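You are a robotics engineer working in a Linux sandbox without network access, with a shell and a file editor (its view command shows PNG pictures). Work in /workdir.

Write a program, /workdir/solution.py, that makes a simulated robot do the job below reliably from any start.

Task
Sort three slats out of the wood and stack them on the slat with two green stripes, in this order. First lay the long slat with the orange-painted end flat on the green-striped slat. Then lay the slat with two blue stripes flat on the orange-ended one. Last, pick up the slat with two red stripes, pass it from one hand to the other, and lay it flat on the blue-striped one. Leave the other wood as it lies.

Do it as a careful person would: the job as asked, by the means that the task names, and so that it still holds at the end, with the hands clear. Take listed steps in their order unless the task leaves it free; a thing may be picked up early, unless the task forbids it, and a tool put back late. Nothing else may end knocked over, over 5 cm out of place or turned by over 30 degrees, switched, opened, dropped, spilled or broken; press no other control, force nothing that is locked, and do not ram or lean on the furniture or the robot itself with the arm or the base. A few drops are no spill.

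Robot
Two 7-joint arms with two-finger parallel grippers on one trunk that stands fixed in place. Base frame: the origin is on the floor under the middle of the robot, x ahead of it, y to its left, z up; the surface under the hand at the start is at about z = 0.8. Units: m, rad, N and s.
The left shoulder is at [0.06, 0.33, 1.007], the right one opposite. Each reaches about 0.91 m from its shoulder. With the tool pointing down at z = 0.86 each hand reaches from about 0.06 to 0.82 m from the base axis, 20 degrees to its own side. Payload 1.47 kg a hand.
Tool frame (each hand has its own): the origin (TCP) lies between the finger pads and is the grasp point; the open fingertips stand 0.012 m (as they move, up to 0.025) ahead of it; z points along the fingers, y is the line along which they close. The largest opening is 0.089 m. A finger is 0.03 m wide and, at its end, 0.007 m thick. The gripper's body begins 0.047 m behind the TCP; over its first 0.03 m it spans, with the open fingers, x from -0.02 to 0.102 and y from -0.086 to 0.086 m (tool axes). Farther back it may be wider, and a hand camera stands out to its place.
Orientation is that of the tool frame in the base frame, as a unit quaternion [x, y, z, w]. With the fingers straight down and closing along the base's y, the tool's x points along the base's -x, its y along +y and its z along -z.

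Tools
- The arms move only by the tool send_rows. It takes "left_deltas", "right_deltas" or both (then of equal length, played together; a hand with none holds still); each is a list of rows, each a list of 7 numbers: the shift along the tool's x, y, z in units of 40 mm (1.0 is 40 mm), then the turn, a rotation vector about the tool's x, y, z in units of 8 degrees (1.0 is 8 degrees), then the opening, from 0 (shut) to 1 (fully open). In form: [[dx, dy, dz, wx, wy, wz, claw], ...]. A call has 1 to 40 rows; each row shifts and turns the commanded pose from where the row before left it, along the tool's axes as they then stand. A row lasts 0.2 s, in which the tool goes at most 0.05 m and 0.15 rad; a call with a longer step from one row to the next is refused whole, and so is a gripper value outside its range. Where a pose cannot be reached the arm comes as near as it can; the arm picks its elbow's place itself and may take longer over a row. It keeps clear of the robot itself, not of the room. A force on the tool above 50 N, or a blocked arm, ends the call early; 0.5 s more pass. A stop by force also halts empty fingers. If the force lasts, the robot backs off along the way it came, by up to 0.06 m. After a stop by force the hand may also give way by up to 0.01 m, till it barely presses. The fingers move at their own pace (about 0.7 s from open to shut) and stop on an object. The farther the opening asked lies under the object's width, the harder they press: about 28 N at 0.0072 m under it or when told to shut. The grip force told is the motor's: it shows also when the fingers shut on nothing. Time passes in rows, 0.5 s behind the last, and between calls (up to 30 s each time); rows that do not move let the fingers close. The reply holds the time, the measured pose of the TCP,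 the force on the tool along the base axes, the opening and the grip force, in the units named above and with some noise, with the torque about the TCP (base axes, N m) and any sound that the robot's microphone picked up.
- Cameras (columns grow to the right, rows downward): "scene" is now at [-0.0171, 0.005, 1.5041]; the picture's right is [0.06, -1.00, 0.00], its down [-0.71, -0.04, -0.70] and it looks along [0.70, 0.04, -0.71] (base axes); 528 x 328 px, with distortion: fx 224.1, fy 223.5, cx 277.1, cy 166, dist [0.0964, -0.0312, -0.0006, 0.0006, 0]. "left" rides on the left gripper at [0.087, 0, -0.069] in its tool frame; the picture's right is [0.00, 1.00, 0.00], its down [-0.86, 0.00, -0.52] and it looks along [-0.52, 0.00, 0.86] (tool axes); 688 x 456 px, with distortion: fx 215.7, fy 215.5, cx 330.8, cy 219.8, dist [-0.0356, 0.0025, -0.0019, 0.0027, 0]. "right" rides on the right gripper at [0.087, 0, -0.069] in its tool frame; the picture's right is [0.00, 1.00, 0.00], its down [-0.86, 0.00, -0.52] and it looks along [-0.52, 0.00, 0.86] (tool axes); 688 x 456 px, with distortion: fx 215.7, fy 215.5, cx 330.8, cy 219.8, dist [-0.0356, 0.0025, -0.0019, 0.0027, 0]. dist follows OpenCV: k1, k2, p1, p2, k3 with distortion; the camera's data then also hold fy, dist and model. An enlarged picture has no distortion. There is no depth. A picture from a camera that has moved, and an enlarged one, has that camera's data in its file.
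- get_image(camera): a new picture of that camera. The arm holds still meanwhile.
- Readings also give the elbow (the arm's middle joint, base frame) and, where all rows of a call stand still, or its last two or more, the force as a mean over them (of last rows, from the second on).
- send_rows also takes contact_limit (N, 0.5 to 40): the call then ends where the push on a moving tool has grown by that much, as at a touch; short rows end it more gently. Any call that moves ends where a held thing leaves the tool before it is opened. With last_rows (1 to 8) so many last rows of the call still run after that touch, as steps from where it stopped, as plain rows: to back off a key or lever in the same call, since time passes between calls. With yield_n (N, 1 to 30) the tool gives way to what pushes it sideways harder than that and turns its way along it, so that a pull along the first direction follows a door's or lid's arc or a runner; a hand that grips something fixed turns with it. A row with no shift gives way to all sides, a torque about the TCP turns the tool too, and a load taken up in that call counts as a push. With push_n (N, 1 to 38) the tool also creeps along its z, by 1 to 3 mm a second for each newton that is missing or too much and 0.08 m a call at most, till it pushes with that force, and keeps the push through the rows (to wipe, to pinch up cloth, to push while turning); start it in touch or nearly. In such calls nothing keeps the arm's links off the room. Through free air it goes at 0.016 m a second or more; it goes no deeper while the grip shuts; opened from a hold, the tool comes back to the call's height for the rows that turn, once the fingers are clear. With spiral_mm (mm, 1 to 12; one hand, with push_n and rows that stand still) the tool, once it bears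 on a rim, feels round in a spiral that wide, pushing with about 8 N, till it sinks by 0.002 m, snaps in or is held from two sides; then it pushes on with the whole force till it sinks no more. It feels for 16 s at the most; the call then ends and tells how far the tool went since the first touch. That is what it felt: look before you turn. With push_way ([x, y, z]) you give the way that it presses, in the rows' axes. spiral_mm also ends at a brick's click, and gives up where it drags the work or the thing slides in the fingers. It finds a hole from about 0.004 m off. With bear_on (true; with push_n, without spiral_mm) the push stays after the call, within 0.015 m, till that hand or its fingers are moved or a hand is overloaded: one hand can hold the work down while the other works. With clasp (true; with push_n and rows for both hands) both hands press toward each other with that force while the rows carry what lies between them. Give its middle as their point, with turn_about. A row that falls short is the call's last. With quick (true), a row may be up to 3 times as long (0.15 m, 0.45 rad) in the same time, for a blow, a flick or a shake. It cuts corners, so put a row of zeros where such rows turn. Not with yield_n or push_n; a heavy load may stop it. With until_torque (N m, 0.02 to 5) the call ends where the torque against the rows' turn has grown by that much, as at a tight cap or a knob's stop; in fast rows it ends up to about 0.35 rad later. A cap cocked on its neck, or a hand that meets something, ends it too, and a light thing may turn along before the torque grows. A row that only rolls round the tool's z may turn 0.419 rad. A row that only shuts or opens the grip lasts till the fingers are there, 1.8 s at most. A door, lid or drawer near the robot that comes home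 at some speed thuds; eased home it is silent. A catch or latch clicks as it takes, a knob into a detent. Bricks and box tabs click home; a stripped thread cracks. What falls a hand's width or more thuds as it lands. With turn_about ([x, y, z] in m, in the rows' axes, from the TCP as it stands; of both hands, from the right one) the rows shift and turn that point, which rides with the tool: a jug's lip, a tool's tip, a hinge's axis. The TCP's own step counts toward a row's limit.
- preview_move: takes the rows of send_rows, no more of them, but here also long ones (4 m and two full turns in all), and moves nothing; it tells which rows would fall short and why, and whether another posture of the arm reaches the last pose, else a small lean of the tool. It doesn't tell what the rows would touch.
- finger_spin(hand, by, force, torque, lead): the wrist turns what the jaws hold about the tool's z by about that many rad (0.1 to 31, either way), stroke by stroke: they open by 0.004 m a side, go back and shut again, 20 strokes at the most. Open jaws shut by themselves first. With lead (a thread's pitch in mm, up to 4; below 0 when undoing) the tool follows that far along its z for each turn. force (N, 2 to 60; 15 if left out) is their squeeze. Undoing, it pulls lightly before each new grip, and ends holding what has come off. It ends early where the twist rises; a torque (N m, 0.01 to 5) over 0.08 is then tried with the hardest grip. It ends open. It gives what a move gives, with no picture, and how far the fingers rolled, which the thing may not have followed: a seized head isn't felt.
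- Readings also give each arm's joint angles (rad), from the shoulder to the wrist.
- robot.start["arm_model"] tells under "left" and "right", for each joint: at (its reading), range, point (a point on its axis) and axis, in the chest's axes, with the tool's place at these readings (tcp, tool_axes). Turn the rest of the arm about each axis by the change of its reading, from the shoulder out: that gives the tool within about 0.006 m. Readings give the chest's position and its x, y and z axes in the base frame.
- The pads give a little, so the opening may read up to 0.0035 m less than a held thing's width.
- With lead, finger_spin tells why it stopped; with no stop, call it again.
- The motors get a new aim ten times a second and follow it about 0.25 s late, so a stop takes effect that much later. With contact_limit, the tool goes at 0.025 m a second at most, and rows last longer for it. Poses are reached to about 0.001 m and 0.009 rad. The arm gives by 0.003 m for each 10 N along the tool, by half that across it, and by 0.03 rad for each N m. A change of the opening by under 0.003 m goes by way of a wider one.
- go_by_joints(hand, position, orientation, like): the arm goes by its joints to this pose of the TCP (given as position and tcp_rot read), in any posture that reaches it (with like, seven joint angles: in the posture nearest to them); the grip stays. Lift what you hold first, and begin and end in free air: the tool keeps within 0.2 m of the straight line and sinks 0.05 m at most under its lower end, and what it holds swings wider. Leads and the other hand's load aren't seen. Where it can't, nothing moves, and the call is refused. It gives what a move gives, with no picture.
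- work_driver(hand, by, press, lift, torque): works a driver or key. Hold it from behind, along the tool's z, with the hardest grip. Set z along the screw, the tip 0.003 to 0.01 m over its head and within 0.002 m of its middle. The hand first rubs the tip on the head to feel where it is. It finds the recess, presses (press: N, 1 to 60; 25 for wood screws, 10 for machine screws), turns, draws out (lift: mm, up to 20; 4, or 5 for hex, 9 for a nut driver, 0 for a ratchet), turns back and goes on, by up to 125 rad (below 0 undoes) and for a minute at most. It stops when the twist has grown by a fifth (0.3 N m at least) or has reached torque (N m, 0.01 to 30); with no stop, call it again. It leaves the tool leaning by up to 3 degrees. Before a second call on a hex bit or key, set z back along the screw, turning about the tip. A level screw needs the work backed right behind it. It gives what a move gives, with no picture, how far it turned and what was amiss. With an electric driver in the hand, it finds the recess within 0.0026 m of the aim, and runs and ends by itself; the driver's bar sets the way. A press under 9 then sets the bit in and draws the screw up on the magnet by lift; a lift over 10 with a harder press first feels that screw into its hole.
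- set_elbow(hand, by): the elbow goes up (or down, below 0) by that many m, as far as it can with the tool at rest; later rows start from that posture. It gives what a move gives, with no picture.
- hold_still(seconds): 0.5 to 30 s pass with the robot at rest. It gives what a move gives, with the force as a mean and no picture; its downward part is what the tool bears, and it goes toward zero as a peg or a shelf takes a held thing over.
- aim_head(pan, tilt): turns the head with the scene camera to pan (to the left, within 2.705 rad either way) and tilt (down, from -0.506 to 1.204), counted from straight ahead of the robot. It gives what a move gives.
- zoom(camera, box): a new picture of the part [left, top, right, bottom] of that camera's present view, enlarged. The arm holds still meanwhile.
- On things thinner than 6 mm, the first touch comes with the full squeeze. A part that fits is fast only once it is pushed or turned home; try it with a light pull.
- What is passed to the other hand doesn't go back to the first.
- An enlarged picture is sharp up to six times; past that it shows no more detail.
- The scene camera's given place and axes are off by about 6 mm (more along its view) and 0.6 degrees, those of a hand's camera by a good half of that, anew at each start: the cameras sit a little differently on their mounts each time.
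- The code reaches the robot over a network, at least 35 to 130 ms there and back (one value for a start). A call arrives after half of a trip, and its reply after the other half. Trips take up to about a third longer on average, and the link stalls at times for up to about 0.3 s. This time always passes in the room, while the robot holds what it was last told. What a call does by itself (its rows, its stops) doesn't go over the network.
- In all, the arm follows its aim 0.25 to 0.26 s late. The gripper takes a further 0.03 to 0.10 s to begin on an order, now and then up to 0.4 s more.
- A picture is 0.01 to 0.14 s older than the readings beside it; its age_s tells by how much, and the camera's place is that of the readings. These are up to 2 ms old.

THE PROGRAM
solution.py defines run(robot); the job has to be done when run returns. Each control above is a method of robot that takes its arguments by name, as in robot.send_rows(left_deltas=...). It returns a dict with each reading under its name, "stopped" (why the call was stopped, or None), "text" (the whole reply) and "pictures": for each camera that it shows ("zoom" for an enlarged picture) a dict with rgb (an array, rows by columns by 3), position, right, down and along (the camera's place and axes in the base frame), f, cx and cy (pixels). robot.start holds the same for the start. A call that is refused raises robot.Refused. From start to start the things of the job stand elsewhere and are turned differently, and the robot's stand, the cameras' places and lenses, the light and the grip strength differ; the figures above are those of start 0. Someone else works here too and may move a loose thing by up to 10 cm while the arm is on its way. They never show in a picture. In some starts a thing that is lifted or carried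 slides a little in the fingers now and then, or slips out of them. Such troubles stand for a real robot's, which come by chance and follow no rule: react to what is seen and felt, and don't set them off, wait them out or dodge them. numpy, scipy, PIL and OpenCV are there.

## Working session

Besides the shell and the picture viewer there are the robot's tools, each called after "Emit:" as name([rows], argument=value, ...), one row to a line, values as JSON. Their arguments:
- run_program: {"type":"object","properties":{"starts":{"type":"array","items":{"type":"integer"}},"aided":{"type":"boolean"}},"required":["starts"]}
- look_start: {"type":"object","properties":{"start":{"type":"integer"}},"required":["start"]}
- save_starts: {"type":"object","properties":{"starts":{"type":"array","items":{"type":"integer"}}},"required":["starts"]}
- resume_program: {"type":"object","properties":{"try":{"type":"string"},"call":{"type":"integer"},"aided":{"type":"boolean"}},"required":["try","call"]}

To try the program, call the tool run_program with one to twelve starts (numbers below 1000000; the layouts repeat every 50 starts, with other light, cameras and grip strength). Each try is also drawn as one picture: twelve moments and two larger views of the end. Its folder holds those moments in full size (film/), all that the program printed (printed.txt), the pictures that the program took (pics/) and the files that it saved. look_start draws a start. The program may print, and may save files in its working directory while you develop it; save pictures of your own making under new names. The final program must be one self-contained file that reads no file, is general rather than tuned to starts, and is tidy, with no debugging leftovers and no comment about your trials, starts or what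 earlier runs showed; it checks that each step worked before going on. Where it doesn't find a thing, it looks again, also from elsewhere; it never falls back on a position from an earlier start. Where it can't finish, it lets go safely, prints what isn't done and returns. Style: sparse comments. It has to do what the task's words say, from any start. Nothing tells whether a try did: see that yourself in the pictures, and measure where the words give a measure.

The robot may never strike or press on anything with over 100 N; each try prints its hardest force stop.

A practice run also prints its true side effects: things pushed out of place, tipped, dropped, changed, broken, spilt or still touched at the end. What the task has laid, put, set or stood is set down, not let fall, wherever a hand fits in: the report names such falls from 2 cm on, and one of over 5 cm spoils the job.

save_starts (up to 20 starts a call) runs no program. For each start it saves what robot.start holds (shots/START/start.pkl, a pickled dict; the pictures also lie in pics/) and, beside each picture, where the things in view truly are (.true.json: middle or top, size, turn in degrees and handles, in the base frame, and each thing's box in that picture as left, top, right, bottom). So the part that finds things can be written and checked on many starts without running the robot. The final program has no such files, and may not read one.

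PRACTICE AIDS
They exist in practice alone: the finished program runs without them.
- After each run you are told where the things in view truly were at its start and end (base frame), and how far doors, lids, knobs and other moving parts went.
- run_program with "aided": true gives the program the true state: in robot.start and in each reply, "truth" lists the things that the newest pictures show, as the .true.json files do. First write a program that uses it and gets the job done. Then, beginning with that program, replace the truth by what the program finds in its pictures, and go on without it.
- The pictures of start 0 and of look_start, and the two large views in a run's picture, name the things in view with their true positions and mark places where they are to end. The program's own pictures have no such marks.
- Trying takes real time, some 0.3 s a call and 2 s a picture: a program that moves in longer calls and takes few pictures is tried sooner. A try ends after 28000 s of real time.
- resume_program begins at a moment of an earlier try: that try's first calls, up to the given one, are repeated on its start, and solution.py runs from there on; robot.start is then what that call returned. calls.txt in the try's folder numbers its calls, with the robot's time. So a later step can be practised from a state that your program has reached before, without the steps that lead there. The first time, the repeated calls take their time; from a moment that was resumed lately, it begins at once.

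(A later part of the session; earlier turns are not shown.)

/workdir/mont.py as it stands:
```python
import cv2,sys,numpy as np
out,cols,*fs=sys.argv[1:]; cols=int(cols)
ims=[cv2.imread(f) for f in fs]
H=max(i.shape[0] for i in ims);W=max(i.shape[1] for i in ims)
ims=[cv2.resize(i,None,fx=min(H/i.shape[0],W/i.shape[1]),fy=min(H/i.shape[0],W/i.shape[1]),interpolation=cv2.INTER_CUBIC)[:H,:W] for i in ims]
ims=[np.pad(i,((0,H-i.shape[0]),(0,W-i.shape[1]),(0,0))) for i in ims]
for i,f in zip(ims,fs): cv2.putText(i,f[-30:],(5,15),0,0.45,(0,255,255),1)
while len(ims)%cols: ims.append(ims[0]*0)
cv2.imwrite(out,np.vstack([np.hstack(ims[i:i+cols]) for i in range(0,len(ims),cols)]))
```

```bash
cd /workdir && cat src/d_job.py
```

```text
# ---------------------------------------------------------------- job

ORDER = (GREEN, ORANGE, BLUE, RED)
BELOW = dict(zip(ORDER[1:], ORDER))
SEARCH_SPOTS = np.array([[x, y, TABLE + THICK] for x, y in
                         ((0.42, -0.1), (0.65, 0.4), (0.7, -0.38), (0.75, 0.0), (0.38, 0.4), (0.38, -0.55))])
GRIP_DEPTH = 0.0135   # on a lying slat
TAKING_DEPTH = 0.022  # on a slat that the other hand holds
HAND_GAP = 0.14       # between the hands' axes at the boxes on their backs
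LIFT = 0.04
CLEARANCE = 0.025     # over the stack


def offsets(pose, other):
    """The other pose's middle in the axes of this one, and the angle between their lengths."""
    return level(pose.p, pose.yaw).R.T @ (other.p - pose.p), wrap(2 * (other.yaw - pose.yaw)) / 2


def at_height(pose, height):
    return level(flat(pose.p) + UP * height, pose.yaw)


def steadied(pose):
    """A tilt as small as the error of measurement counts as none."""
    return level(pose.p, pose.yaw) if pose.tilt < 0.045 else pose


class Job:
    def __init__(self, robot):
        self.rig = Rig(robot)
        self.where = {}               # each slat's last known pose
        self.origin = {}              # where each was first lifted from
        self.placed = {GREEN: None}   # where each was let go on the stack
        self.stack = []               # those that were then seen to lie well
        self.doubted = set()
        self.nudge = dict.fromkeys(ORDER, 0.0)
        self.giver, self.taker = self.rig.right, self.rig.left
        self.passed = False
        self.regrips = 0

    def do(self):
        unsure = list(ORDER)
        for _ in range(30):
            slat = ORDER[len(self.stack)]
            try:
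                self.put_down_loads()
                if unsure:
                    self.survey(unsure)
                if slat not in self.placed:
                    self.lay(slat)
                self.verify(slat)
                if len(self.stack) == len(ORDER):
                    return
            except Setback as setback:
                print(f"Trying again: {setback}.")
                if isinstance(setback, Dropped):
                    self.where[setback.slat] = at_height(setback.pose, max(setback.pose.p[2] - LIFT, TABLE + THICK))
                unsure += [other for other in ORDER[len(self.stack):ORDER.index(slat) + 1] if other not in unsure]
        raise Failure("too many setbacks")

    def finish(self):
        for step in (self.put_down_loads, self.rig.left.park, self.rig.right.park):
            for _ in range(2):
                try:
                    step()
                    break
                except Setback as setback:
                    print(f"While clearing the hands: {setback}.")

    # ------------------------------------------------------------ looking

    def survey(self, unsure):
        """Finds these slats, and strikes each from the list once it is found."""
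        for arm in reversed(self.rig.arms):
            arm.park()
        doubtful = {}
        for view, aimed_at in self.survey_views(unsure):
            for slat in list(unsure):
                fits = view.find(slat)
                if slat is aimed_at is ORANGE and not any(fit.shows(slat) for fit in fits):
                    fits.append(view.track(slat, self.where[slat], 0.12, 0.12, turn=0.7, rise=0.03))
                for fit in fits:
                    if fit.shows(slat):
                        self.where[slat] = fit.pose
                        unsure.remove(slat)
                        break
                    if fit.marked and slat is not ORANGE:
                        doubtful.setdefault(slat, fit.pose)
                if slat is aimed_at and slat in unsure and slat in doubtful:
                    self.where[slat] = doubtful[slat]
                    unsure.remove(slat)
            if not unsure:
                break
        self.rig.aim(0.0)
        for slat in list(unsure):
            if slat not in doubtful:
                raise Failure(f"the {slat.name} is nowhere to be seen")
            self.where[slat] = doubtful[slat]
            unsure.remove(slat)

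    def survey_views(self, unsure):
        """Views where the slats were last, then of the whole table, then with the head turned, then by hand."""
        rig = self.rig
        rig.aim(0.0)
        for slat in [slat for slat in unsure if slat in self.where]:
            yield rig.scene(self.where[slat].p), slat
        for spot in SEARCH_SPOTS:
            yield rig.scene(spot), None
        for pan in (0.7, -0.7):
            rig.aim(pan)
            for radius in (0.45, 0.8):
                yield rig.scene(np.array([radius * np.cos(pan * 1.3), radius * np.sin(pan * 1.3), TABLE])), None
        for spot, yaw in product(SEARCH_SPOTS, (0.0, np.pi / 2)):
            arm = rig.left if spot[1] >= 0 else rig.right
            self.clear_for(arm)
            arm.travel(arm.viewpoint(ORANGE, level(spot + UP * 0.05, yaw)))
            yield arm.look(), None

    def inspect(self, arm, slat):
        """Measures the slat with the hand camera, following it if it is not where it was."""
        self.clear_for(arm)
        angles = [0.26, -0.1, 0.5]
        for _ in range(4):
            guess = steadied(self.where[slat])
            arm.travel(arm.viewpoint(slat, guess, angles[0]))
            view = arm.look()
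            fit = self.identify(view, slat, guess)
            if fit is None:
                angles.pop(0)
                if not angles:
                    break
                continue
            self.where[slat] = steadied(fit.pose)
            shift, turn = offsets(guess, fit.pose)
            if np.linalg.norm(shift[:2]) < 0.045 and abs(turn) < 0.15:
                return view
        raise Setback(f"the {slat.name} is not where it was seen")

    @staticmethod
    def identify(view, slat, guess):
        fit = view.track(slat, guess, 0.05, 0.05, turn=0.08, rise=0.035)
        if fit.shows(slat, expected=True):
            return fit

        def wider():
            yield from view.find(slat)
            start = level(guess.p, guess.yaw)
            yield view.track(slat, start, 0.05, 0.05, turn=0.12, rise=0.03, pitch=0.2)
            yield view.track(slat, start, 0.05, 0.05, turn=0.08, rise=0.03, rolls=span(0.75, 0.25))

        return next((fit for fit in wider() if fit.shows(slat)), None)

    def confirm(self, arm, slat, keep_height=False):
        """A last look along the fingers; corrects small errors, and tells whether the slat is still there."""
        pose = self.where[slat]
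        fit = arm.look().track(slat, pose, 0.0, 0.012, turn=0.03, rise=0.007, fixed="xp")
        shift, turn = offsets(pose, fit.pose)
        if fit.sides < 0.55 or abs(shift[1]) > 0.012 or abs(turn) > 0.05:
            return False
        rise = 0.0 if keep_height else (fit.pose.p - pose.p) @ pose.R[:, 2]
        self.where[slat] = pose.local(y=shift[1], z=rise, turn=UP * turn)
        return True

    def verify(self, slat):
        """Looks at a slat of the stack from close by; one that does not lie well is to be laid again."""
        self.inspect(self.arm_for(slat), slat)
        seen, let_go = self.where[slat], self.placed[slat]
        if let_go is not None:
            shift, turn = offsets(let_go, seen)
            if abs(shift[1]) < 0.008 and abs(turn) < 0.03 and seen.tilt < 0.045:
                self.where[slat] = at_height(let_go, seen.p[2]).local(x=shift[0])
        if not self.rests_on_base(slat):
            print(f"The {slat.name} does not lie well; laying it again.")
            del self.placed[slat]
            if seen.tilt >= 0.045:
                downhill = -seen.R[:, 0] * np.sign(seen.R[2, 0]) @ self.where[BELOW[slat]].R[:, 0]
                self.nudge[slat] = np.clip(self.nudge[slat] + 0.035 * np.sign(downhill), -0.07, 0.07)
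            return
        if slat is not GREEN:
            print(f"The {slat.name} lies on the {BELOW[slat].name}.")
        layers = round((seen.p[2] - TABLE) / THICK) if slat is GREEN else (self.goal(slat).p[2] - TABLE) / THICK
        self.where[slat] = at_height(self.where[slat], TABLE + max(layers, 1) * THICK)
        self.stack.append(slat)
        if slat is not RED:
            self.align_scene(slat)

    def rests_on_base(self, slat, slack=1.0):
        if slat is GREEN:
            return True
        pose = self.where[slat]
        shift, turn = offsets(self.goal(slat), pose)
        near = (np.abs(shift) < [0.025 * slack, 0.011 * slack, 0.009]).all()
        return near and abs(turn) < 0.08 * slack and pose.tilt < 0.06

    def align_scene(self, slat):
        """Takes out the head camera's error at the stack, by a slat whose place is known."""
        pose = self.where[slat]
        fit = self.rig.scene(pose.p).track(slat, pose, 0.04, 0.04, turn=0.03, rise=0.02, fixed="rp")
        if fit.shows(slat, expected=True):
            self.rig.scene_shift = self.rig.scene_shift + pose.p - fit.pose.p

    def check_base(self, base):
        """Looks with the head camera whether the top of the stack is still there; else it is to be verified anew."""
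        pose = self.where[base]
        view = self.rig.scene(pose.p)
        fit = view.track(base, pose, 0.012, 0.012, turn=0.03, fixed="zrp")
        found = fit.sides >= 0.6 and fit.ends >= 1 and (fit.marked or base is ORANGE)
        if not found:
            fit = view.track(base, pose, 0.12, 0.12, turn=0.6, fixed="zrp")
            found = fit.shows(base)
        shift, turn = offsets(pose, fit.pose)
        if found and (np.linalg.norm(shift) > 0.008 or abs(turn) > 0.035):
            self.where[base] = level(fit.pose.p, fit.pose.yaw)
        if not (self.rests_on_base(base, slack=2.0) and (found or base in self.doubted)):
            self.doubted.add(base)
            self.stack.remove(base)
            raise Setback(f"the {base.name} may have left its place")

    @staticmethod
    def gauge(arm):
        """Updates how deep and at what angle the slat sits in the fingers. Held at its middle, it hardly tips."""
        grip, view = arm.grip, arm.look()
        arm.check_load(None)
        fit = None
        if abs(grip.outset) < 0.03:
            fit = view.track(grip.slat, arm.load, 0.0, 0.004, rise=0.012, fixed="xp")
        if fit is None or fit.sides < 0.8:
            fit = view.track(grip.slat, arm.load, 0.0, 0.004, rise=0.012, pitch=0.25, fixed="x")
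        if fit.sides >= 0.6:
            arm.grip = replace(grip.measured(arm.tool, fit.pose), outset=grip.outset)
        return fit.sides >= 0.6

    # ------------------------------------------------------------ planning

    def arm_for(self, slat):
        if slat is RED:
            return self.taker if self.passed else self.giver
        pose = self.where[slat]
        busy = [arm for arm in self.rig.arms if not arm.parked and slat in self.placed]
        return min(busy or self.rig.arms, key=lambda arm: np.linalg.norm(pose.p - arm.shoulder))

    def clear_for(self, arm):
        for other in self.rig.arms:
            if other is not arm:
                other.park()

    def to_be_passed(self, slat):
        return slat is RED and not self.passed

    def goal(self, slat):
        base = self.where[BELOW[slat]]
        return level(base.p + UP * THICK, base.yaw).local(x=self.nudge[slat])

    def stack_frame(self):
        """On the stack's top, with x to the left along it and y toward the robot."""
        top = self.where[self.stack[-1] if self.stack else GREEN]
        return level(top.p, top.yaw % np.pi)

    def waiting_place(self, slat):
        """Beyond the stack, on the side that the slat comes from; for the hand-over, within both hands' reach."""
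        frame, origin = self.stack_frame(), self.origin.get(slat, self.where[slat])
        along = np.clip(offsets(frame, origin)[0][0], -0.12, 0.12)
        place = at_height(frame.local(x=along, y=-max(0.12, 0.45 - frame.p[0])), origin.p[2] + LIFT)
        if slat is RED:
            taking = self.taking_grip(Grip(slat, 0.0, 0.0, 0.0, GRIP_DEPTH))
            for _ in range(30):
                if not self.taker.reaches(taking.tool(place), 0.09):
                    place = place.local(x=0.01)
        return place

    @staticmethod
    def oriented(arm, grip, pose, start=None):
        """(cost, pose): which way round the hand best brings its slat to this pose."""
        options = []
        for turned in (pose, pose.local(turn=UP * np.pi)):
            tool = grip.tool(turned)
            options.append((arm.effort(tool, start) + (0 if arm.reaches(tool, CLEARANCE) else 10), turned))
        return min(options, key=lambda option: option[0])

    def passing_place(self, grip):
        """The waiting place, with the giver's camera pointing away from the taker."""
        place = self.waiting_place(grip.slat)
        return place.local(turn=UP * np.pi) if grip.tool(place).R[1, 0] * self.giver.sign < 0 else place

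    def choose_grip(self, arm, slat, aside):
        options = []
        for flip, extra, lean in product((0.0, np.pi), span(0.04, 0.01), span(0.2, 0.1)):
            grip = Grip(slat, flip, extra + aside, lean, GRIP_DEPTH - 0.015 * abs(np.sin(lean)))
            tool = grip.tool(self.where[slat])
            if arm.reaches(tool, LIFT):
                cost = 15 * abs(extra) + 3 * abs(lean) + arm.effort(tool)
                if self.to_be_passed(slat):
                    cost += arm.effort(grip.tool(self.passing_place(grip)), tool)
                else:
                    cost += self.oriented(arm, grip, self.goal(slat), tool)[0]
                options.append((cost, grip))
        return cheapest(options) if options else None

    @staticmethod
    def taking_grip(given):
        """Back to back with the giver and leaning away from it, so that it comes near the slat's middle."""
        lean = -0.2
        closing = given.lean + lean
        gap = HAND_GAP + max(0.15 * closing, 0.25 * closing)
        return Grip(given.slat, np.pi - given.flip, gap - given.outset, lean, TAKING_DEPTH)

    def plan_slide(self, arm, slat, view):
        """The shortest slide over free table that leaves room for the fingers and brings the slat in reach."""
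        pose = level(self.where[slat].p, self.where[slat].yaw)
        cell, nu, nv = 0.002, int(slat.length / 0.004) + 90, 130
        rims, unseen = view.clutter(slat, pose, cell, nu, nv)

        def area(image, length, width):
            return box_mean(image, length / cell, width / cell) * length * width * 1e4

        swept = (area(rims, slat.length + 0.004, slat.width + 0.004) + 0.003 * area(unseen, slat.length, slat.width)
                 + 0.03 * area(rims, slat.length + 0.04, slat.width + 0.02))
        crowded = area(rims, 0.07, OPEN + 0.035) + 0.2 * area(rims, 0.07, OPEN + 0.06)
        grip = Grip(slat, 0.0, 0.0, 0.0, GRIP_DEPTH)
        nearest = min(pose.p[0], self.where[GREEN].p[0])
        options = []
        for heading in np.radians(np.arange(0, 360, 10)):
            way, rubbed = np.array([np.cos(heading), np.sin(heading), 0.0]), 0.0
            for distance in np.arange(0, 0.141, 0.01):
                spot = nv + round(way[1] * distance / cell), nu + round(way[0] * distance / cell)
                shift = pose.R @ way * distance
                rubbed += swept[spot] if distance else 0.0
                if pose.p[0] + shift[0] >= nearest:
                    beyond = max(0.0, arm.stretch(grip.tool(pose.shifted(shift + UP * LIFT))) - arm.REACH)
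                    cost = rubbed + 2 * crowded[spot] + 300 * beyond + 15 * distance
                    options.append((cost + (1.0 if distance else 0.0), shift))
        return cheapest(options)

    # ------------------------------------------------------------ handling

    def lay(self, slat):
        arm = self.arm_for(slat)
        self.pick(arm, slat)
        if self.to_be_passed(slat):
            self.carry(arm, self.passing_place(arm.grip))
        else:
            turned = self.oriented(arm, arm.grip, self.goal(slat))[1]
            self.carry(arm, Pose(self.waiting_place(slat).p, turned.R))
        self.check_base(BELOW[slat])
        if self.to_be_passed(slat):
            self.hand_over(slat)
            arm = self.taker
        self.gauge(arm)
        cost, goal = self.oriented(arm, arm.grip, self.goal(slat))
        if cost >= 10:
            raise Setback(f"the stack is out of the {arm.side} hand's reach with this grip")
        self.carry(arm, goal.shifted(UP * CLEARANCE))
        self.gauge(arm)
        self.placed[slat] = self.set_down(arm, goal)

    def pick(self, arm, slat):
        blocked, slides = 0, 0
        for _ in range(9):
            view = self.inspect(arm, slat)
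            pose = self.where[slat]
            grip = self.choose_grip(arm, slat, aside=(0.0, 0.0, -0.04, 0.04)[blocked % 4])
            on_table = pose.p[2] < TABLE + 1.6 * THICK and pose.tilt < 0.045
            if slides < 4 and (on_table or blocked % 2 or grip is None or abs(pose.R[2, 1]) > 0.25):
                shift = self.plan_slide(arm, slat, view)
                if shift.any():
                    slides += 1
                    self.slide(arm, slat, shift)
                    continue
            if grip is None:
                break
            outcome = self.grasp(arm, grip)
            blocked += outcome == "blocked"
            if outcome == "held" and self.lift(arm):
                return
        raise Setback(f"the {slat.name} could not be picked up")

    def slide(self, arm, slat, shift):
        """Drags the slat with both open fingertips on its top face."""
        pose = self.where[slat]
        options = []
        for side, lean, along in product((-1, 1), np.arange(0.25, 0.65, 0.05), span(0.1, 0.025)):
            tips = Pose(pose.local(x=along, z=0.015 * np.sin(lean)).p, tool_axes(pose.yaw + side * np.pi / 2))
            tool = tips.local(turn=(0, lean, 0)).local(z=-tip_ahead(OPEN))
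            if arm.reaches(tool, 0.04) and arm.reaches(tool.shifted(shift), 0.03):
                options.append((lean + 10 * abs(along) + arm.effort(tool), tool))
        if not options:
            raise Setback(f"the {slat.name} is out of the {arm.side} hand's reach")
        tool = cheapest(options)
        arm.travel(tool.shifted(UP * 0.06))
        fit = arm.look().track(slat, pose, 0.015, 0.012, turn=0.03, rise=0.007)
        if fit.sides < 0.4 or not (fit.marked or fit.ends) or np.linalg.norm(fit.pose.p - pose.p) > 0.016:
            return
        arm.settle(tool.shifted(UP * 0.016))
        if arm.feel(tool.shifted(-UP * 0.014)):
            press = dict(push_n=8, push_way=(arm.tool.R.T @ -UP).tolist())
            arm.send([[0, 0, 0, 0, 0, 0, arm.claw]] * 4, **press)
            arm.move(arm.tool.shifted(shift + 0.006 * unit(shift)), step=0.008, **press)
            self.where[slat] = pose.shifted(shift)
        arm.move(arm.pulled_in(arm.tool.shifted(UP * 0.05)), step=0.02)

    def grasp(self, arm, grip):
        slat = grip.slat

        def above(height):
            return grip.tool(self.where[slat].local(z=height))

        arm.travel(above(0.075))
        if not self.confirm(arm, slat):
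            return "moved"
        # The shut fingertips feel for the top face, since the grip is only as deep as the slat is thick.
        touch = GRIP_DEPTH + tip_ahead(0.0) - tip_ahead(slat.width)
        arm.claw = 0.0
        arm.move(above(touch + 0.025), step=0.008)
        arm.settle(above(touch + 0.011), step=0.008)
        touched = arm.feel(above(touch - 0.011))
        pose = self.where[slat]
        if touched:
            self.where[slat] = pose.local(z=(arm.tool.p - above(touch).p) @ pose.R[:, 2])
        arm.move(above(touch + 0.01), step=0.01)
        arm.set_claw(1.0)
        if not (touched and self.confirm(arm, slat, keep_height=True)):
            return "moved"
        arm.settle(above(touch + 0.002), step=0.01)
        arm.feel(above(0.0), limit=4.0, step=0.004)
        short = (arm.tool.p - above(0.0).p) @ pose.R[:, 2]
        if short < 0.004:
            if abs(short) > 0.0012:
                arm.feel(above(0.0), limit=4.0)
            arm.set_claw(0.0)
            if arm.pinches(slat):
                arm.grip = grip.measured(arm.tool, self.where[slat])
                self.origin.setdefault(slat, self.where[slat])
                self.align_camera(arm)
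                return "held"
            arm.set_claw(1.0)
        arm.move(arm.pulled_in(above(0.05)), step=0.02)
        return "blocked"

    @staticmethod
    def align_camera(arm):
        """Takes out the hand camera's error by the first slat that it holds, which is still lying."""
        if arm.camera_shift is None and arm.load.tilt < 0.03:
            fit = arm.look().track(arm.grip.slat, arm.load, 0.0, 0.008, rise=0.008, fixed="xp")
            tips = Pose(arm.tool.local(z=tip_ahead(arm.grip.slat.width)).p, np.eye(3))
            error = (fit.pose.inverse() @ tips).p - (arm.load.inverse() @ tips).p
            if fit.sides >= 0.7 and np.linalg.norm(error[1:]) < 0.011:
                arm.camera_shift = arm.tool.R.T @ arm.load.R @ (error * [0, 1, 1])

    def lift(self, arm):
        """Lifts the slat clear; lays it back and gives False if it has slid too far in the fingers."""
        grip, lying = arm.grip, arm.load
        arm.move(arm.pulled_in(arm.tool.shifted(UP * LIFT)), step=0.012)
        seen = self.gauge(arm)
        if self.regrips < 4 and (not seen or arm.grip.depth < grip.depth - 0.004 or abs(arm.grip.lean - grip.lean) > 0.1):
            print(f"The {grip.slat.name} slid in the fingers; taking a new grip.")
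            self.regrips += 1
            self.set_down(arm, lying)
            return False
        return True

    def carry(self, arm, pose):
        """Brings the held slat to this pose, as low as the stack and the wood round its old place allow."""
        load, slat, frame = arm.load, arm.grip.slat, self.stack_frame()
        height = max(pose.p[2], load.p[2], self.origin[slat].p[2] + LIFT - 0.02)
        ends = [stop.local(x=side * slat.length / 2) for stop in (load, pose) for side in (-1, 1)]
        if max(offsets(frame, end)[0][1] for end in ends) > -0.08:
            height = max(height, frame.p[2] + THICK + CLEARANCE)
        way = [at_height(load, height), at_height(pose, min(height, pose.p[2] + 0.02)), pose]
        if np.linalg.norm(pose.p - load.p) > 0.35 and load.p[2] > TABLE + 2 * THICK + LIFT:
            # Off the heap it is first drawn out lengthwise, so that its far end does not sweep over other wood.
            way.insert(1, way[0].local(x=0.12 * np.sign((arm.shoulder - load.p) @ load.R[:, 0])))
        arm.move(*[arm.pulled_in(arm.grip.tool(stop)) for stop in way], step=0.035)

    def hand_over(self, slat):
        giver, taker = self.giver, self.taker
        for attempt in range(3):
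            taker.travel(self.taking_grip(giver.grip).tool(giver.load).local(x=0.03).shifted(UP * 0.085))
            self.gauge(giver)
            grip = self.taking_grip(giver.grip)
            grip = replace(grip, outset=grip.outset + 0.012 * attempt)
            taker.settle(grip.tool(giver.load.local(z=0.045)), step=0.015)
            taker.feel(grip.tool(giver.load), limit=3.0, step=0.005)
            if np.linalg.norm(taker.tool.p - grip.tool(giver.load).p) < 0.007:
                taker.set_claw(0.0)
                if taker.pinches(slat):
                    taker.grip = grip.measured(taker.tool, giver.load)
                    if self.gauge(taker) and taker.grip.depth > 0.01:
                        break
                taker.release()
            taker.move(taker.pulled_in(taker.tool.local(x=0.02).shifted(UP * 0.06)), step=0.015)
            self.gauge(giver)
        else:
            taker.park()
            raise Setback("the other hand got no hold of the slat")
        giver.release()
        self.passed = True
        print(f"The {slat.name} has passed from the {giver.side} hand to the {taker.side}.")
        giver.move(giver.tool.local(z=-0.035), giver.pulled_in(giver.tool.local(x=0.06, z=-0.08)), step=0.02)
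        giver.park()

    def set_down(self, arm, pose, leeway=0.012):
        """Lowers the slat till it bears, lets go and backs off; gives the pose in which it was let go."""
        grip = arm.grip
        arm.settle(grip.tool(pose.shifted(UP * leeway)), step=0.012)
        if not arm.feel(grip.tool(pose.shifted(-UP * (leeway + 0.003))), limit=5.0, step=0.002):
            raise Setback(f"nothing bears the {grip.slat.name}")
        self.where[grip.slat] = arm.load
        arm.release()
        arm.move(arm.tool.local(z=-0.03), arm.pulled_in(arm.tool.shifted(UP * 0.07)), step=0.02)
        return self.where[grip.slat]

    def put_down_loads(self):
        """Lays a slat that is still in a hand back where it came from, or else beside the stack."""
        if all(arm.grip for arm in self.rig.arms):
            self.taker.release()
        for arm in self.rig.arms:
            if arm.grip:
                self.clear_for(arm)
                slat = arm.grip.slat
                cost, spot = self.oriented(arm, arm.grip, self.origin[slat])
                if cost >= 10:
                    spot = self.oriented(arm, arm.grip, at_height(self.waiting_place(slat), TABLE + THICK))[1]
                self.carry(arm, spot.shifted(UP * LIFT))
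                self.set_down(arm, spot, leeway=0.025)


def run(robot):
    job = Job(robot)
    try:
        job.do()
    except Failure as failure:
        print(f"Giving up: {failure}.")
    job.finish()
    for slat in ORDER[1:]:
        if slat not in job.stack:
            print(f"Not done: the {slat.name} is not on the {BELOW[slat].name}.")
```

```bash
cd /workdir && cat lg.sh summ.py; ls runs; python3 summ.py 009
```

```text
#!/bin/sh
# lg.sh RUN FROM TO : condensed log between call numbers
awk -v a=$2 -v b=$3 '/^  #/{n=substr($1,2)+0} n>=a&&n<=b' runs/$1/log.txt | sed -e 's/; the commanded pose.*//' -e 's/stopped in row/row/' -e 's/np.True_/T/;s/np.False_/F/' | grep -v 'get_image\|zoom scene' | cut -c1-170
"""Summary of dev logs: forces, slides, incidents."""
import re,sys,glob,numpy as np
for d in sorted(sum((glob.glob('runs/'+a+'*') for a in sys.argv[1:]),[]),key=lambda d:(d[:8],int(d.split('start')[1]))):
    L=open(d+'/log.txt').read().split('\n'); out=[]; q=[]; n=0; T={}
    for l in L:
        m=re.match(r'  #(\d+) (left|right) ([\d.]+) \d+ (\[.*?\]) F (\[.*?\]) op ([\d.]+) q (\[.*?\]) (.*)',l)
        if m:
            n=int(m[1]); F=np.linalg.norm(eval(m[5])); q.append(eval(m[7]))
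            if F>11: out.append('#%d F%.0f'%(n,F))
            if m[8].strip() and 'touch;' not in m[8]: out.append('#%d %s'%(n,m[8][:70]))
        if l.startswith('>>') and 'lies on' not in l and 'passed' not in l: out.append('#%d %s'%(n,l[3:]))
        if l.startswith('plan_slide'):
            v=np.linalg.norm([float(x) for x in l[12:-1].split()])
            if v: out.append('drag%.0f'%(v*1000))
        m=re.match(r"gauge \((\S+), '.*lean (\S+) depth (\S+)'",l)
        if m and (float(m[3])<.0105 or 'False' in m[1]): out.append('d%.1f%s'%(float(m[3])*1000,'?' if 'False' in m[1] else ''))
        if l.startswith('confirm False') or l.startswith("grasp ('b"): out.append('#%d %s'%(n,l[:18]))
    q=np.abs(q).max(0)
    print(d[5:],'qmax',q[[0,2,4,6]],'elb',sum('set_elbow' in l for l in L),'|',', '.join(out))
003_start0
004_start2
005_start0
005_start1
005_start11
005_start17
005_start19
005_start21
005_start4
005_start6
006_start0
007_start0
007_start1
007_start2
008_start2
009_start0
009_start2
009_start3
009_start5
009_start7
009_start8
009_start0 qmax [0.8 0.6 0.3 2.3] elb 0 | drag40, drag40
009_start2 qmax [0.8 0.8 0.5 2.3] elb 3 | #28 stopped in row 16 (left hand): the held thing left the tool; the comma, #28 Trying again: the orange-ended slat slipped out of the left hand., #63 confirm False, drag50, #121 stopped in row 9 (right hand): the held thing left the tool; the comma, #121 Trying again: the blue-striped slat slipped out of the right hand., drag60, #175 Trying again: the red-striped slat slipped out of the right hand.
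009_start3 qmax [0.9 0.8 0.5 2.7] elb 7 | d6.2, d5.7, drag40, drag60, d6.5
009_start5 qmax [1.2 1.2 0.6 2.8] elb 4 | drag40, drag40
009_start7 qmax [1.3 1.1 0.5 2.5] elb 3 | d7.9, #31 stopped in row 7 (left hand): the held thing left the tool; the comman, #31 Trying again: the orange-ended slat slipped out of the left hand., #48 stopped in row 1 (right hand): the held thing left the tool; the comma, #48 Trying again: the right arm was stopped: stopped in row 1 (right hand): the held thing left the tool; the commanded pose is now the measured one., #93 Giving up: the orange-ended slat is nowhere to be seen., #97 Not done: the orange-ended slat is not on the green-striped slat., #97 Not done: the blue-striped slat is not on the orange-ended slat., #97 Not done: the red-striped slat is not on the blue-striped slat.
009_start8 qmax [0.8 0.7 0.4 2.8] elb 1 | drag50, drag60, d22.2?, d20.8?, d21.7?
```

```bash
cd /workdir && ./lg.sh 009_start7 1 200 | cut -c1-200
```

```text
  #1 right 8.0 37 [0.2977, -0.601, 1.0748] F [0.0, 0.2, 0.2] op 0.0885 q [-0.7, -0.4, -0.1, 2.1, -0.0, 1.4, 0.8]  
      T orange [0.707, 0.443, 0.853] 25.0 2 [0.845, 0.862]
      T green- [0.37, -0.123, 0.807] 71.0 0 [0.8, 0.815]
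      T blue-s [0.714, -0.332, 0.807] -67.0 0 [0.8, 0.815]
      T red-st [0.772, -0.291, 0.807] -67.0 0 [0.8, 0.815]
  #2 left 11.2 13 [0.3005, 0.6, 1.0765] F [0.1, -0.1, -0.1] op 0.0891 q [-0.2, -0.5, -0.5, 2.1, -0.2, 1.4, 1.0]  
  #3 aim_head 
_best green- n209 [ 0.3667 -0.1133  0.8142] yaw -108.9 pitch -0.2 roll 0.1 sides 1.00 ends 2 mark 1.00 sc 2.16
_best green- n436 [0.5817 0.3202 0.8227] yaw -89.7 pitch 0.0 roll 0.7 sides 0.86 ends 1 mark 0.14 sc 1.40
_best blue-s n203 [ 0.7178 -0.3213  0.8108] yaw -66.6 pitch 0.3 roll -0.4 sides 1.00 ends 2 mark 1.00 sc 2.14
_best red-st n235 [ 0.7731 -0.2785  0.8131] yaw -66.3 pitch 0.1 roll -0.2 sides 1.00 ends 1 mark 0.49 sc 1.80
_best orange n631 [0.7015 0.4589 0.8591] yaw -155.0 pitch 0.0 roll 0.1 sides 1.00 ends 2 mark 0.99 sc 2.16
_best orange n151 [0.8754 0.7066 0.861 ] yaw -70.6 pitch -0.1 roll -0.0 sides 0.47 ends 1 mark 0.22 sc 0.35
_best red-st n688 [ 0.7712 -0.2783  0.8146] yaw -66.3 pitch -0.0 roll -0.2 sides 1.00 ends 2 mark 1.00 sc 2.04
  #8 right 27.8 14 [0.3492, -0.1069, 0.9992] F [-0.5, 0.5, -0.3] op 0.0885 q [-0.1, -0.5, 0.6, 2.3, 0.3, 1.2, 0.7]  
_best green- n99 [ 0.3674 -0.1225  0.8118] yaw -109.3 pitch -0.9 roll -0.1 sides 1.00 ends 2 mark 1.00 sc 2.25
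_best green- n9 [ 0.3667 -0.1132  0.8143] yaw -109.0 pitch -0.0 roll 0.0 sides 1.00 ends 2 mark 1.00 sc 2.16
align_scene [ 0.0008 -0.0093  0.0007]
verify [ 0.3674 -0.1225  0.815 ] yaw -109.3 pitch 0.0 roll 0.0
  #11 right 32.6 14 [0.3031, -0.5997, 1.0792] F [-0.1, -0.3, 0.4] op 0.0885 q [-0.7, -0.4, -0.1, 2.1, -0.0, 1.4, 0.8]  
  #12 left 35.7 12 [0.6762, 0.4513, 1.1068] F [0.7, 0.9, 0.3] op 0.0891 q [-0.1, 0.5, -0.2, 0.9, 0.1, 1.6, 1.8]  
_best orange n117 [0.7088 0.4431 0.8544] yaw -155.5 pitch 0.2 roll 1.5 sides 0.89 ends 2 mark 0.00 sc 1.61
choose_grip flip 0 outset 0.0000 lean 0.000 depth 0.0135
  #14 left 40.5 13 [0.7109, 0.4433, 0.9377] F [0.9, -0.5, -0.3] op 0.0891 q [-0.2, 0.7, 0.0, 1.1, -0.0, 1.3, 0.3]  
_best orange n25 [0.704  0.4413 0.8527] yaw -155.4 pitch 0.0 roll -0.0 sides 0.90 ends 0 mark 0.00 sc 1.03
confirm True
  #16 left 42.6 5 [0.7074, 0.4431, 0.9026] F [0.6, 1.4, 0.1] op 0.0001 q [-0.2, 0.7, 0.0, 1.2, -0.0, 1.2, 0.3]  
  #17 left 43.6 2 [0.7094, 0.4434, 0.889] F [-0.4, 0.7, -0.3] op 0.0001 q [-0.2, 0.7, 0.0, 1.2, -0.0, 1.2, 0.3]  
  #18 left 44.9 12 [0.7093, 0.4436, 0.8851] F [-0.2, 1.1, 1.0] op 0.0001 q [-0.2, 0.7, 0.0, 1.2, -0.0, 1.2, 0.3] row 4 (left hand): touch
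  #19 left 45.9 2 [0.7086, 0.4436, 0.8942] F [-0.5, 0.0, 0.3] op 0.0001 q [-0.2, 0.7, 0.0, 1.2, -0.0, 1.2, 0.3]  
  #20 left 47.3 1 [0.7087, 0.4436, 0.895] F [0.5, 0.0, 0.5] op 0.0887 q [-0.2, 0.7, 0.0, 1.2, -0.0, 1.2, 0.3]  
_best orange n25 [0.7087 0.4434 0.8534] yaw -155.5 pitch 0.0 roll -0.0 sides 0.95 ends 0 mark 0.00 sc 0.97
confirm True
  #22 left 48.7 1 [0.7095, 0.4431, 0.8865] F [0.2, -0.8, -0.6] op 0.0887 q [-0.2, 0.7, 0.0, 1.2, -0.0, 1.2, 0.3]  
  #23 left 50.2 5 [0.7073, 0.4433, 0.8695] F [0.8, -1.2, 0.1] op 0.0887 q [-0.2, 0.7, 0.0, 1.2, -0.0, 1.2, 0.3]  
  #24 left 51.9 1 [0.7073, 0.4433, 0.8694] F [0.0, 0.4, 0.7] op 0.0551 q [-0.2, 0.7, 0.0, 1.2, -0.0, 1.2, 0.3]  
_best orange n7 [0.7    0.4395 0.8538] yaw -155.5 pitch 0.0 roll -0.0 sides 1.00 ends 0 mark 0.00 sc 0.87
align_camera [-2.76004777e-05 -4.46575978e-04 -7.05991471e-03]
grasp ('held', 'flip 0 outset -0.0014 lean -0.004 depth 0.0132')
  #26 left 54.0 4 [0.7082, 0.4439, 0.9092] F [-0.5, -0.4, -1.8] op 0.0551 q [-0.2, 0.7, 0.0, 1.2, -0.0, 1.2, 0.3]  
      T orange [0.708, 0.444, 0.893] 24.0 2 [0.885, 0.902]
_best orange n9 [0.7008 0.4414 0.9005] yaw -156.0 pitch -0.1 roll -0.1 sides 0.67 ends 0 mark 0.00 sc 0.68
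_best orange n99 [0.7218 0.447  0.9093] yaw -156.9 pitch -4.6 roll -0.2 sides 1.00 ends 0 mark 0.00 sc 0.77
gauge (T, 'flip 0 outset -0.0014 lean -0.082 depth 0.0207')
  #28 left 60.1 19 [0.5199, -0.05, 0.9034] F [0.0, 0.5, -1.8] op 0.0551 q [0.5, 0.5, 0.2, 1.6, -0.0, 1.0, 1.9]  
      T orange [0.52, -0.051, 0.881] 70.0 5 [0.851, 0.911]
_best green- n3 [ 0.3675 -0.1226  0.815 ] yaw -109.0 pitch -0.0 roll 0.0 sides 1.00 ends 2 mark 1.00 sc 2.14
check_base [ 0.3674 -0.1225  0.815 ] yaw -109.3 pitch 0.0 roll 0.0
_best orange n9 [ 0.5166 -0.0369  0.909 ] yaw -108.0 pitch 0.0 roll 0.2 sides 0.71 ends 0 mark 0.00 sc 0.68
_best orange n99 [ 0.5135 -0.0647  0.8908] yaw -109.5 pitch 4.9 roll 0.2 sides 1.00 ends 0 mark 0.00 sc 0.85
gauge (T, 'flip 0 outset -0.0014 lean 0.002 depth 0.0079')
  #31 left 63.7 7 [0.3943, -0.1122, 0.8926] F [-1.8, -1.0, -1.6] op 0.0002 q [0.7, 0.4, 0.2, 1.8, -0.1, 1.0, 2.2] row 7 (left hand): the held thing left the tool; the com
      T orange [0.44, -0.112, 0.815] 73.0 17 [0.8, 0.83]
  #32 hold_still 
>> Trying again: the orange-ended slat slipped out of the left hand.
  #33 left 70.1 22 [0.3, 0.599, 1.0761] F [0.6, 0.0, 0.0] op 0.0885 q [0.2, -0.6, -0.7, 2.1, -0.4, 1.5, 1.2]  
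  #34 set_elbow 71.4 [0.3001, 0.5986, 1.0764] q [-0.4, -0.4, -0.4, 2.1, -0.2, 1.4, 1.0] swivel 0.21 
_best orange n485 [ 0.4325 -0.1104  0.8227] yaw -106.6 pitch -0.1 roll 0.1 sides 0.89 ends 2 mark 0.00 sc 1.31
  #36 right 81.8 14 [0.4296, -0.109, 1.0699] F [-0.9, -0.5, 0.4] op 0.0885 q [-0.1, -0.2, 0.6, 1.9, 0.1, 1.4, 0.7]  
_best orange n117 [ 0.4436 -0.1009  0.8285] yaw -106.9 pitch -0.2 roll -0.0 sides 0.95 ends 2 mark 0.00 sc 1.36
choose_grip flip 0 outset 0.0000 lean 0.000 depth 0.0135
  #38 right 87.0 14 [0.4454, -0.101, 0.9131] F [0.7, 0.2, -0.3] op 0.0885 q [0.1, -0.0, 0.5, 2.2, 0.0, 0.9, -0.7]  
_best orange n25 [ 0.441  -0.1027  0.8164] yaw -106.8 pitch -0.0 roll -0.0 sides 0.94 ends 0 mark 0.00 sc 1.03
confirm True
  #40 right 89.5 6 [0.4402, -0.1004, 0.8655] F [0.4, 0.1, -0.5] op 0.0002 q [0.1, 0.1, 0.5, 2.3, -0.0, 0.8, -0.7]  
  #41 right 90.5 2 [0.4431, -0.1004, 0.8525] F [-0.9, -0.4, -0.6] op 0.0002 q [0.1, 0.1, 0.5, 2.3, -0.1, 0.8, -0.7]  
  #42 right 91.9 12 [0.4427, -0.1002, 0.8487] F [-0.1, -0.1, 0.5] op 0.0002 q [0.1, 0.1, 0.5, 2.3, -0.1, 0.8, -0.7] row 4 (right hand): touch
  #43 right 92.8 2 [0.4411, -0.1002, 0.8589] F [-0.3, -0.8, 0.1] op 0.0002 q [0.1, 0.1, 0.5, 2.3, -0.1, 0.8, -0.7]  
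  #44 right 94.2 1 [0.4414, -0.1001, 0.8585] F [0.6, 0.4, -0.8] op 0.089 q [0.1, 0.1, 0.5, 2.3, -0.1, 0.8, -0.7]  
_best orange n25 [ 0.4421 -0.1005  0.8164] yaw -106.9 pitch -0.0 roll 0.0 sides 1.00 ends 0 mark 0.00 sc 1.06
confirm True
  #46 right 96.3 1 [0.442, -0.0999, 0.8507] F [1.2, 0.5, -0.4] op 0.089 q [0.1, 0.1, 0.5, 2.3, -0.1, 0.8, -0.7]  
  #47 right 97.9 5 [0.4425, -0.101, 0.8322] F [0.4, -0.3, 0.5] op 0.089 q [0.1, 0.1, 0.5, 2.3, -0.1, 0.7, -0.7]  
  #48 right 99.4 1 [0.4458, -0.0989, 0.8403] F [0.1, 0.3, 0.2] op 0.0 q [0.1, 0.1, 0.5, 2.3, -0.1, 0.7, -0.7] row 1 (right hand): the held thing left the tool; the comma 
      T orange [0.46, -0.116, 0.807] 73.0 0 [0.8, 0.815]
      T green- [0.384, -0.126, 0.807] 72.0 0 [0.8, 0.815]
>> Trying again: the right arm was stopped: row 1 (right hand): the held thing left the tool
  #49 right 105.4 27 [0.299, -0.6001, 1.0763] F [-0.2, 0.3, -0.7] op 0.0889 q [-0.8, -0.4, -0.0, 2.1, 0.0, 1.4, 0.8]  
_best orange n291 [ 0.4543 -0.1119  0.821 ] yaw -107.1 pitch 0.3 roll -0.3 sides 1.00 ends 1 mark 0.00 sc 1.59
_best orange n125 [0.8029 0.6701 0.8893] yaw -68.4 pitch 0.1 roll -0.1 sides 0.43 ends 1 mark 0.00 sc 0.24
_best orange n99 [1.2276 0.2524 0.8162] yaw 131.4 pitch -0.1 roll -0.2 sides 0.44 ends 1 mark 0.12 sc 0.64
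  #57 aim_head 
  #61 aim_head 
  #65 right 120.3 14 [0.4215, -0.099, 1.1116] F [-0.3, -0.4, -0.6] op 0.0889 q [-0.7, -0.4, 1.1, 1.8, 0.3, 1.6, 1.9]  
  #66 set_elbow 121.9 [0.421, -0.0998, 1.1112] q [0.1, -0.2, 0.4, 1.8, 0.1, 1.5, 2.1] swivel 0.11 
  #68 right 125.2 13 [0.4187, -0.0993, 1.1138] F [0.3, 0.3, 0.4] op 0.0889 q [0.2, -0.2, 0.3, 1.8, 0.1, 1.5, 0.5]  
  #70 right 128.8 14 [0.2986, -0.5994, 1.0779] F [0.1, 0.1, -0.1] op 0.0889 q [-0.4, -0.4, -0.3, 2.1, -0.1, 1.4, 0.9]  
  #71 left 131.8 12 [0.6516, 0.3954, 1.1145] F [-0.3, 0.4, -0.2] op 0.0885 q [-0.1, 0.5, -0.1, 0.9, 0.0, 1.7, 1.4]  
  #73 left 135.2 13 [0.6455, 0.4024, 1.1135] F [0.8, -0.4, 0.0] op 0.0885 q [-0.2, 0.5, 0.2, 1.0, -0.1, 1.7, -0.1]  
  #75 left 138.7 14 [0.3005, 0.6001, 1.077] F [0.5, -0.6, 0.1] op 0.0885 q [-0.6, -0.4, -0.2, 2.1, -0.1, 1.4, 0.9]  
  #76 right 141.8 12 [0.6723, -0.3752, 1.1111] F [0.7, 0.1, 1.4] op 0.0889 q [-0.1, 0.5, 0.0, 1.0, -0.0, 1.6, 1.5]  
  #78 right 145.2 13 [0.6745, -0.378, 1.1129] F [0.1, -0.7, -0.3] op 0.0889 q [-0.2, 0.5, 0.2, 1.0, -0.1, 1.6, -0.0]  
  #80 right 148.8 14 [0.3024, -0.6012, 1.0755] F [0.8, -0.5, 0.4] op 0.0889 q [-0.7, -0.4, -0.2, 2.1, -0.1, 1.4, 0.8]  
  #81 left 153.3 19 [0.6844, 0.0298, 1.0992] F [-0.3, -0.2, 0.4] op 0.0885 q [0.2, 0.7, 0.5, 0.9, -0.3, 1.4, 2.2]  
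  #83 left 156.7 13 [0.6811, 0.0304, 1.101] F [-0.8, 0.6, 0.2] op 0.0885 q [0.1, 0.7, 0.7, 0.9, -0.5, 1.4, 0.6]  
  #84 set_elbow 157.7 [0.6806, 0.0306, 1.1011] q [0.1, 0.6, 0.6, 1.0, -0.4, 1.3, 0.6] swivel 0.41 
  #86 left 161.0 13 [0.3781, 0.4029, 1.1131] F [0.2, -0.6, 0.3] op 0.0885 q [-0.4, -0.5, 0.2, 2.1, 0.1, 1.6, -1.9]  
  #88 left 164.4 13 [0.38, 0.4001, 1.1146] F [-0.5, 0.6, 0.1] op 0.0885 q [-0.8, -0.6, 0.4, 2.1, 0.2, 1.6, -0.4]  
_best orange n181 [ 0.4585 -0.1167  0.8166] yaw 72.6 pitch -0.1 roll -0.0 sides 1.00 ends 1 mark 0.37 sc 1.53
_best orange n161 [ 0.4585 -0.1165  0.817 ] yaw 72.6 pitch -0.1 roll -0.0 sides 1.00 ends 1 mark 0.37 sc 1.52
  #90 left 171.0 14 [0.3003, 0.6004, 1.0769] F [0.2, -0.6, 0.4] op 0.0885 q [-1.3, -0.4, 0.4, 2.1, 0.2, 1.4, 0.6]  
  #91 right 172.4 4 [0.3804, -0.5488, 1.1126] F [0.3, 0.2, 0.1] op 0.0889 q [-0.6, -0.3, -0.0, 1.9, -0.0, 1.5, 1.0]  
_best orange n193 [ 0.46   -0.117   0.8166] yaw -107.2 pitch 0.4 roll -0.2 sides 1.00 ends 2 mark 0.39 sc 1.79
  #93 right 177.2 13 [0.3802, -0.5493, 1.1148] F [-0.2, 0.2, 0.7] op 0.0889 q [-0.8, -0.3, 0.1, 1.9, 0.0, 1.5, 2.5]  
_best orange n98 [ 0.4584 -0.1239  0.815 ] yaw -107.2 pitch -0.1 roll 0.0 sides 1.00 ends 2 mark 0.00 sc 1.89
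  #95 aim_head 
>> Giving up: the orange-ended slat is nowhere to be seen.
  #97 right 183.3 13 [0.3002, -0.6002, 1.0775] F [-0.1, 0.1, 0.4] op 0.0889 q [-0.6, -0.4, -0.2, 2.1, -0.1, 1.4, 0.9]  
>> Not done: the orange-ended slat is not on the green-striped slat.
>> Not done: the blue-striped slat is not on the orange-ended slat.
>> Not done: the red-striped slat is not on the blue-striped slat.
```

```bash
cd /workdir && ls runs/009_start7/pics | head -40; grep -n "get_image\|zoom" runs/009_start7/calls.txt | head -20; ls *.py
```

```text
000_left.json
000_left.png
000_right.json
000_right.png
000_scene.json
000_scene.png
005_scene.json
005_scene.png
006_zoom.json
006_zoom.png
007_zoom.json
007_zoom.png
009_zoom.json
009_zoom.png
012_right.json
012_right.png
013_zoom.json
013_zoom.png
017_left.json
017_left.png
019_left.json
019_left.png
026_left.json
026_left.png
031_left.json
031_left.png
034_left.json
034_left.png
037_zoom.json
037_zoom.png
038_left.json
038_left.png
044_zoom.json
044_zoom.png
047_right.json
047_right.png
050_right.json
050_right.png
057_right.json
057_right.png
4:4 12.3 s get_image
5:5 12.4 s zoom
6:6 17.8 s zoom
7:7 21.8 s zoom
9:9 27.8 s get_image
10:10 28.9 s zoom
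13:13 35.8 s get_image
15:15 40.6 s get_image
21:21 47.3 s get_image
25:25 52.0 s get_image
27:27 54.1 s get_image
29:29 60.2 s zoom
30:30 60.4 s get_image
35:35 71.4 s zoom
37:37 81.9 s get_image
39:39 87.0 s get_image
45:45 94.3 s get_image
50:50 105.5 s zoom
51:51 109.6 s zoom
52:52 109.7 s zoom
base.py
data.py
mont.py
pm.py
prog.py
proto.py
show.py
solution.py
summ.py
t_find.py
t_track.py
vis.py
x_look.py
```

```bash
cd /workdir && python3 mont.py /tmp/m.png 2 runs/009_start7/pics/031_left.png runs/009_start7/pics/034_left.png runs/009_start7/pics/038_left.png runs/009_start7/pics/047_right.png; cat runs/009_start7/pics/034_left.json
```

```text
{"position": [0.7868, 0.4799, 0.9775], "right": [0.4148, -0.9099, -0.0018], "down": [-0.7769, -0.3552, 0.5199], "along": [-0.4736, -0.2143, -0.8542], "f": 215.7, "cx": 330.8, "cy": 219.8, "fy": 215.5, "dist": [-0.0356, 0.0025, -0.0019, 0.0027, 0], "model": "radial", "age_s": 0.096}
```

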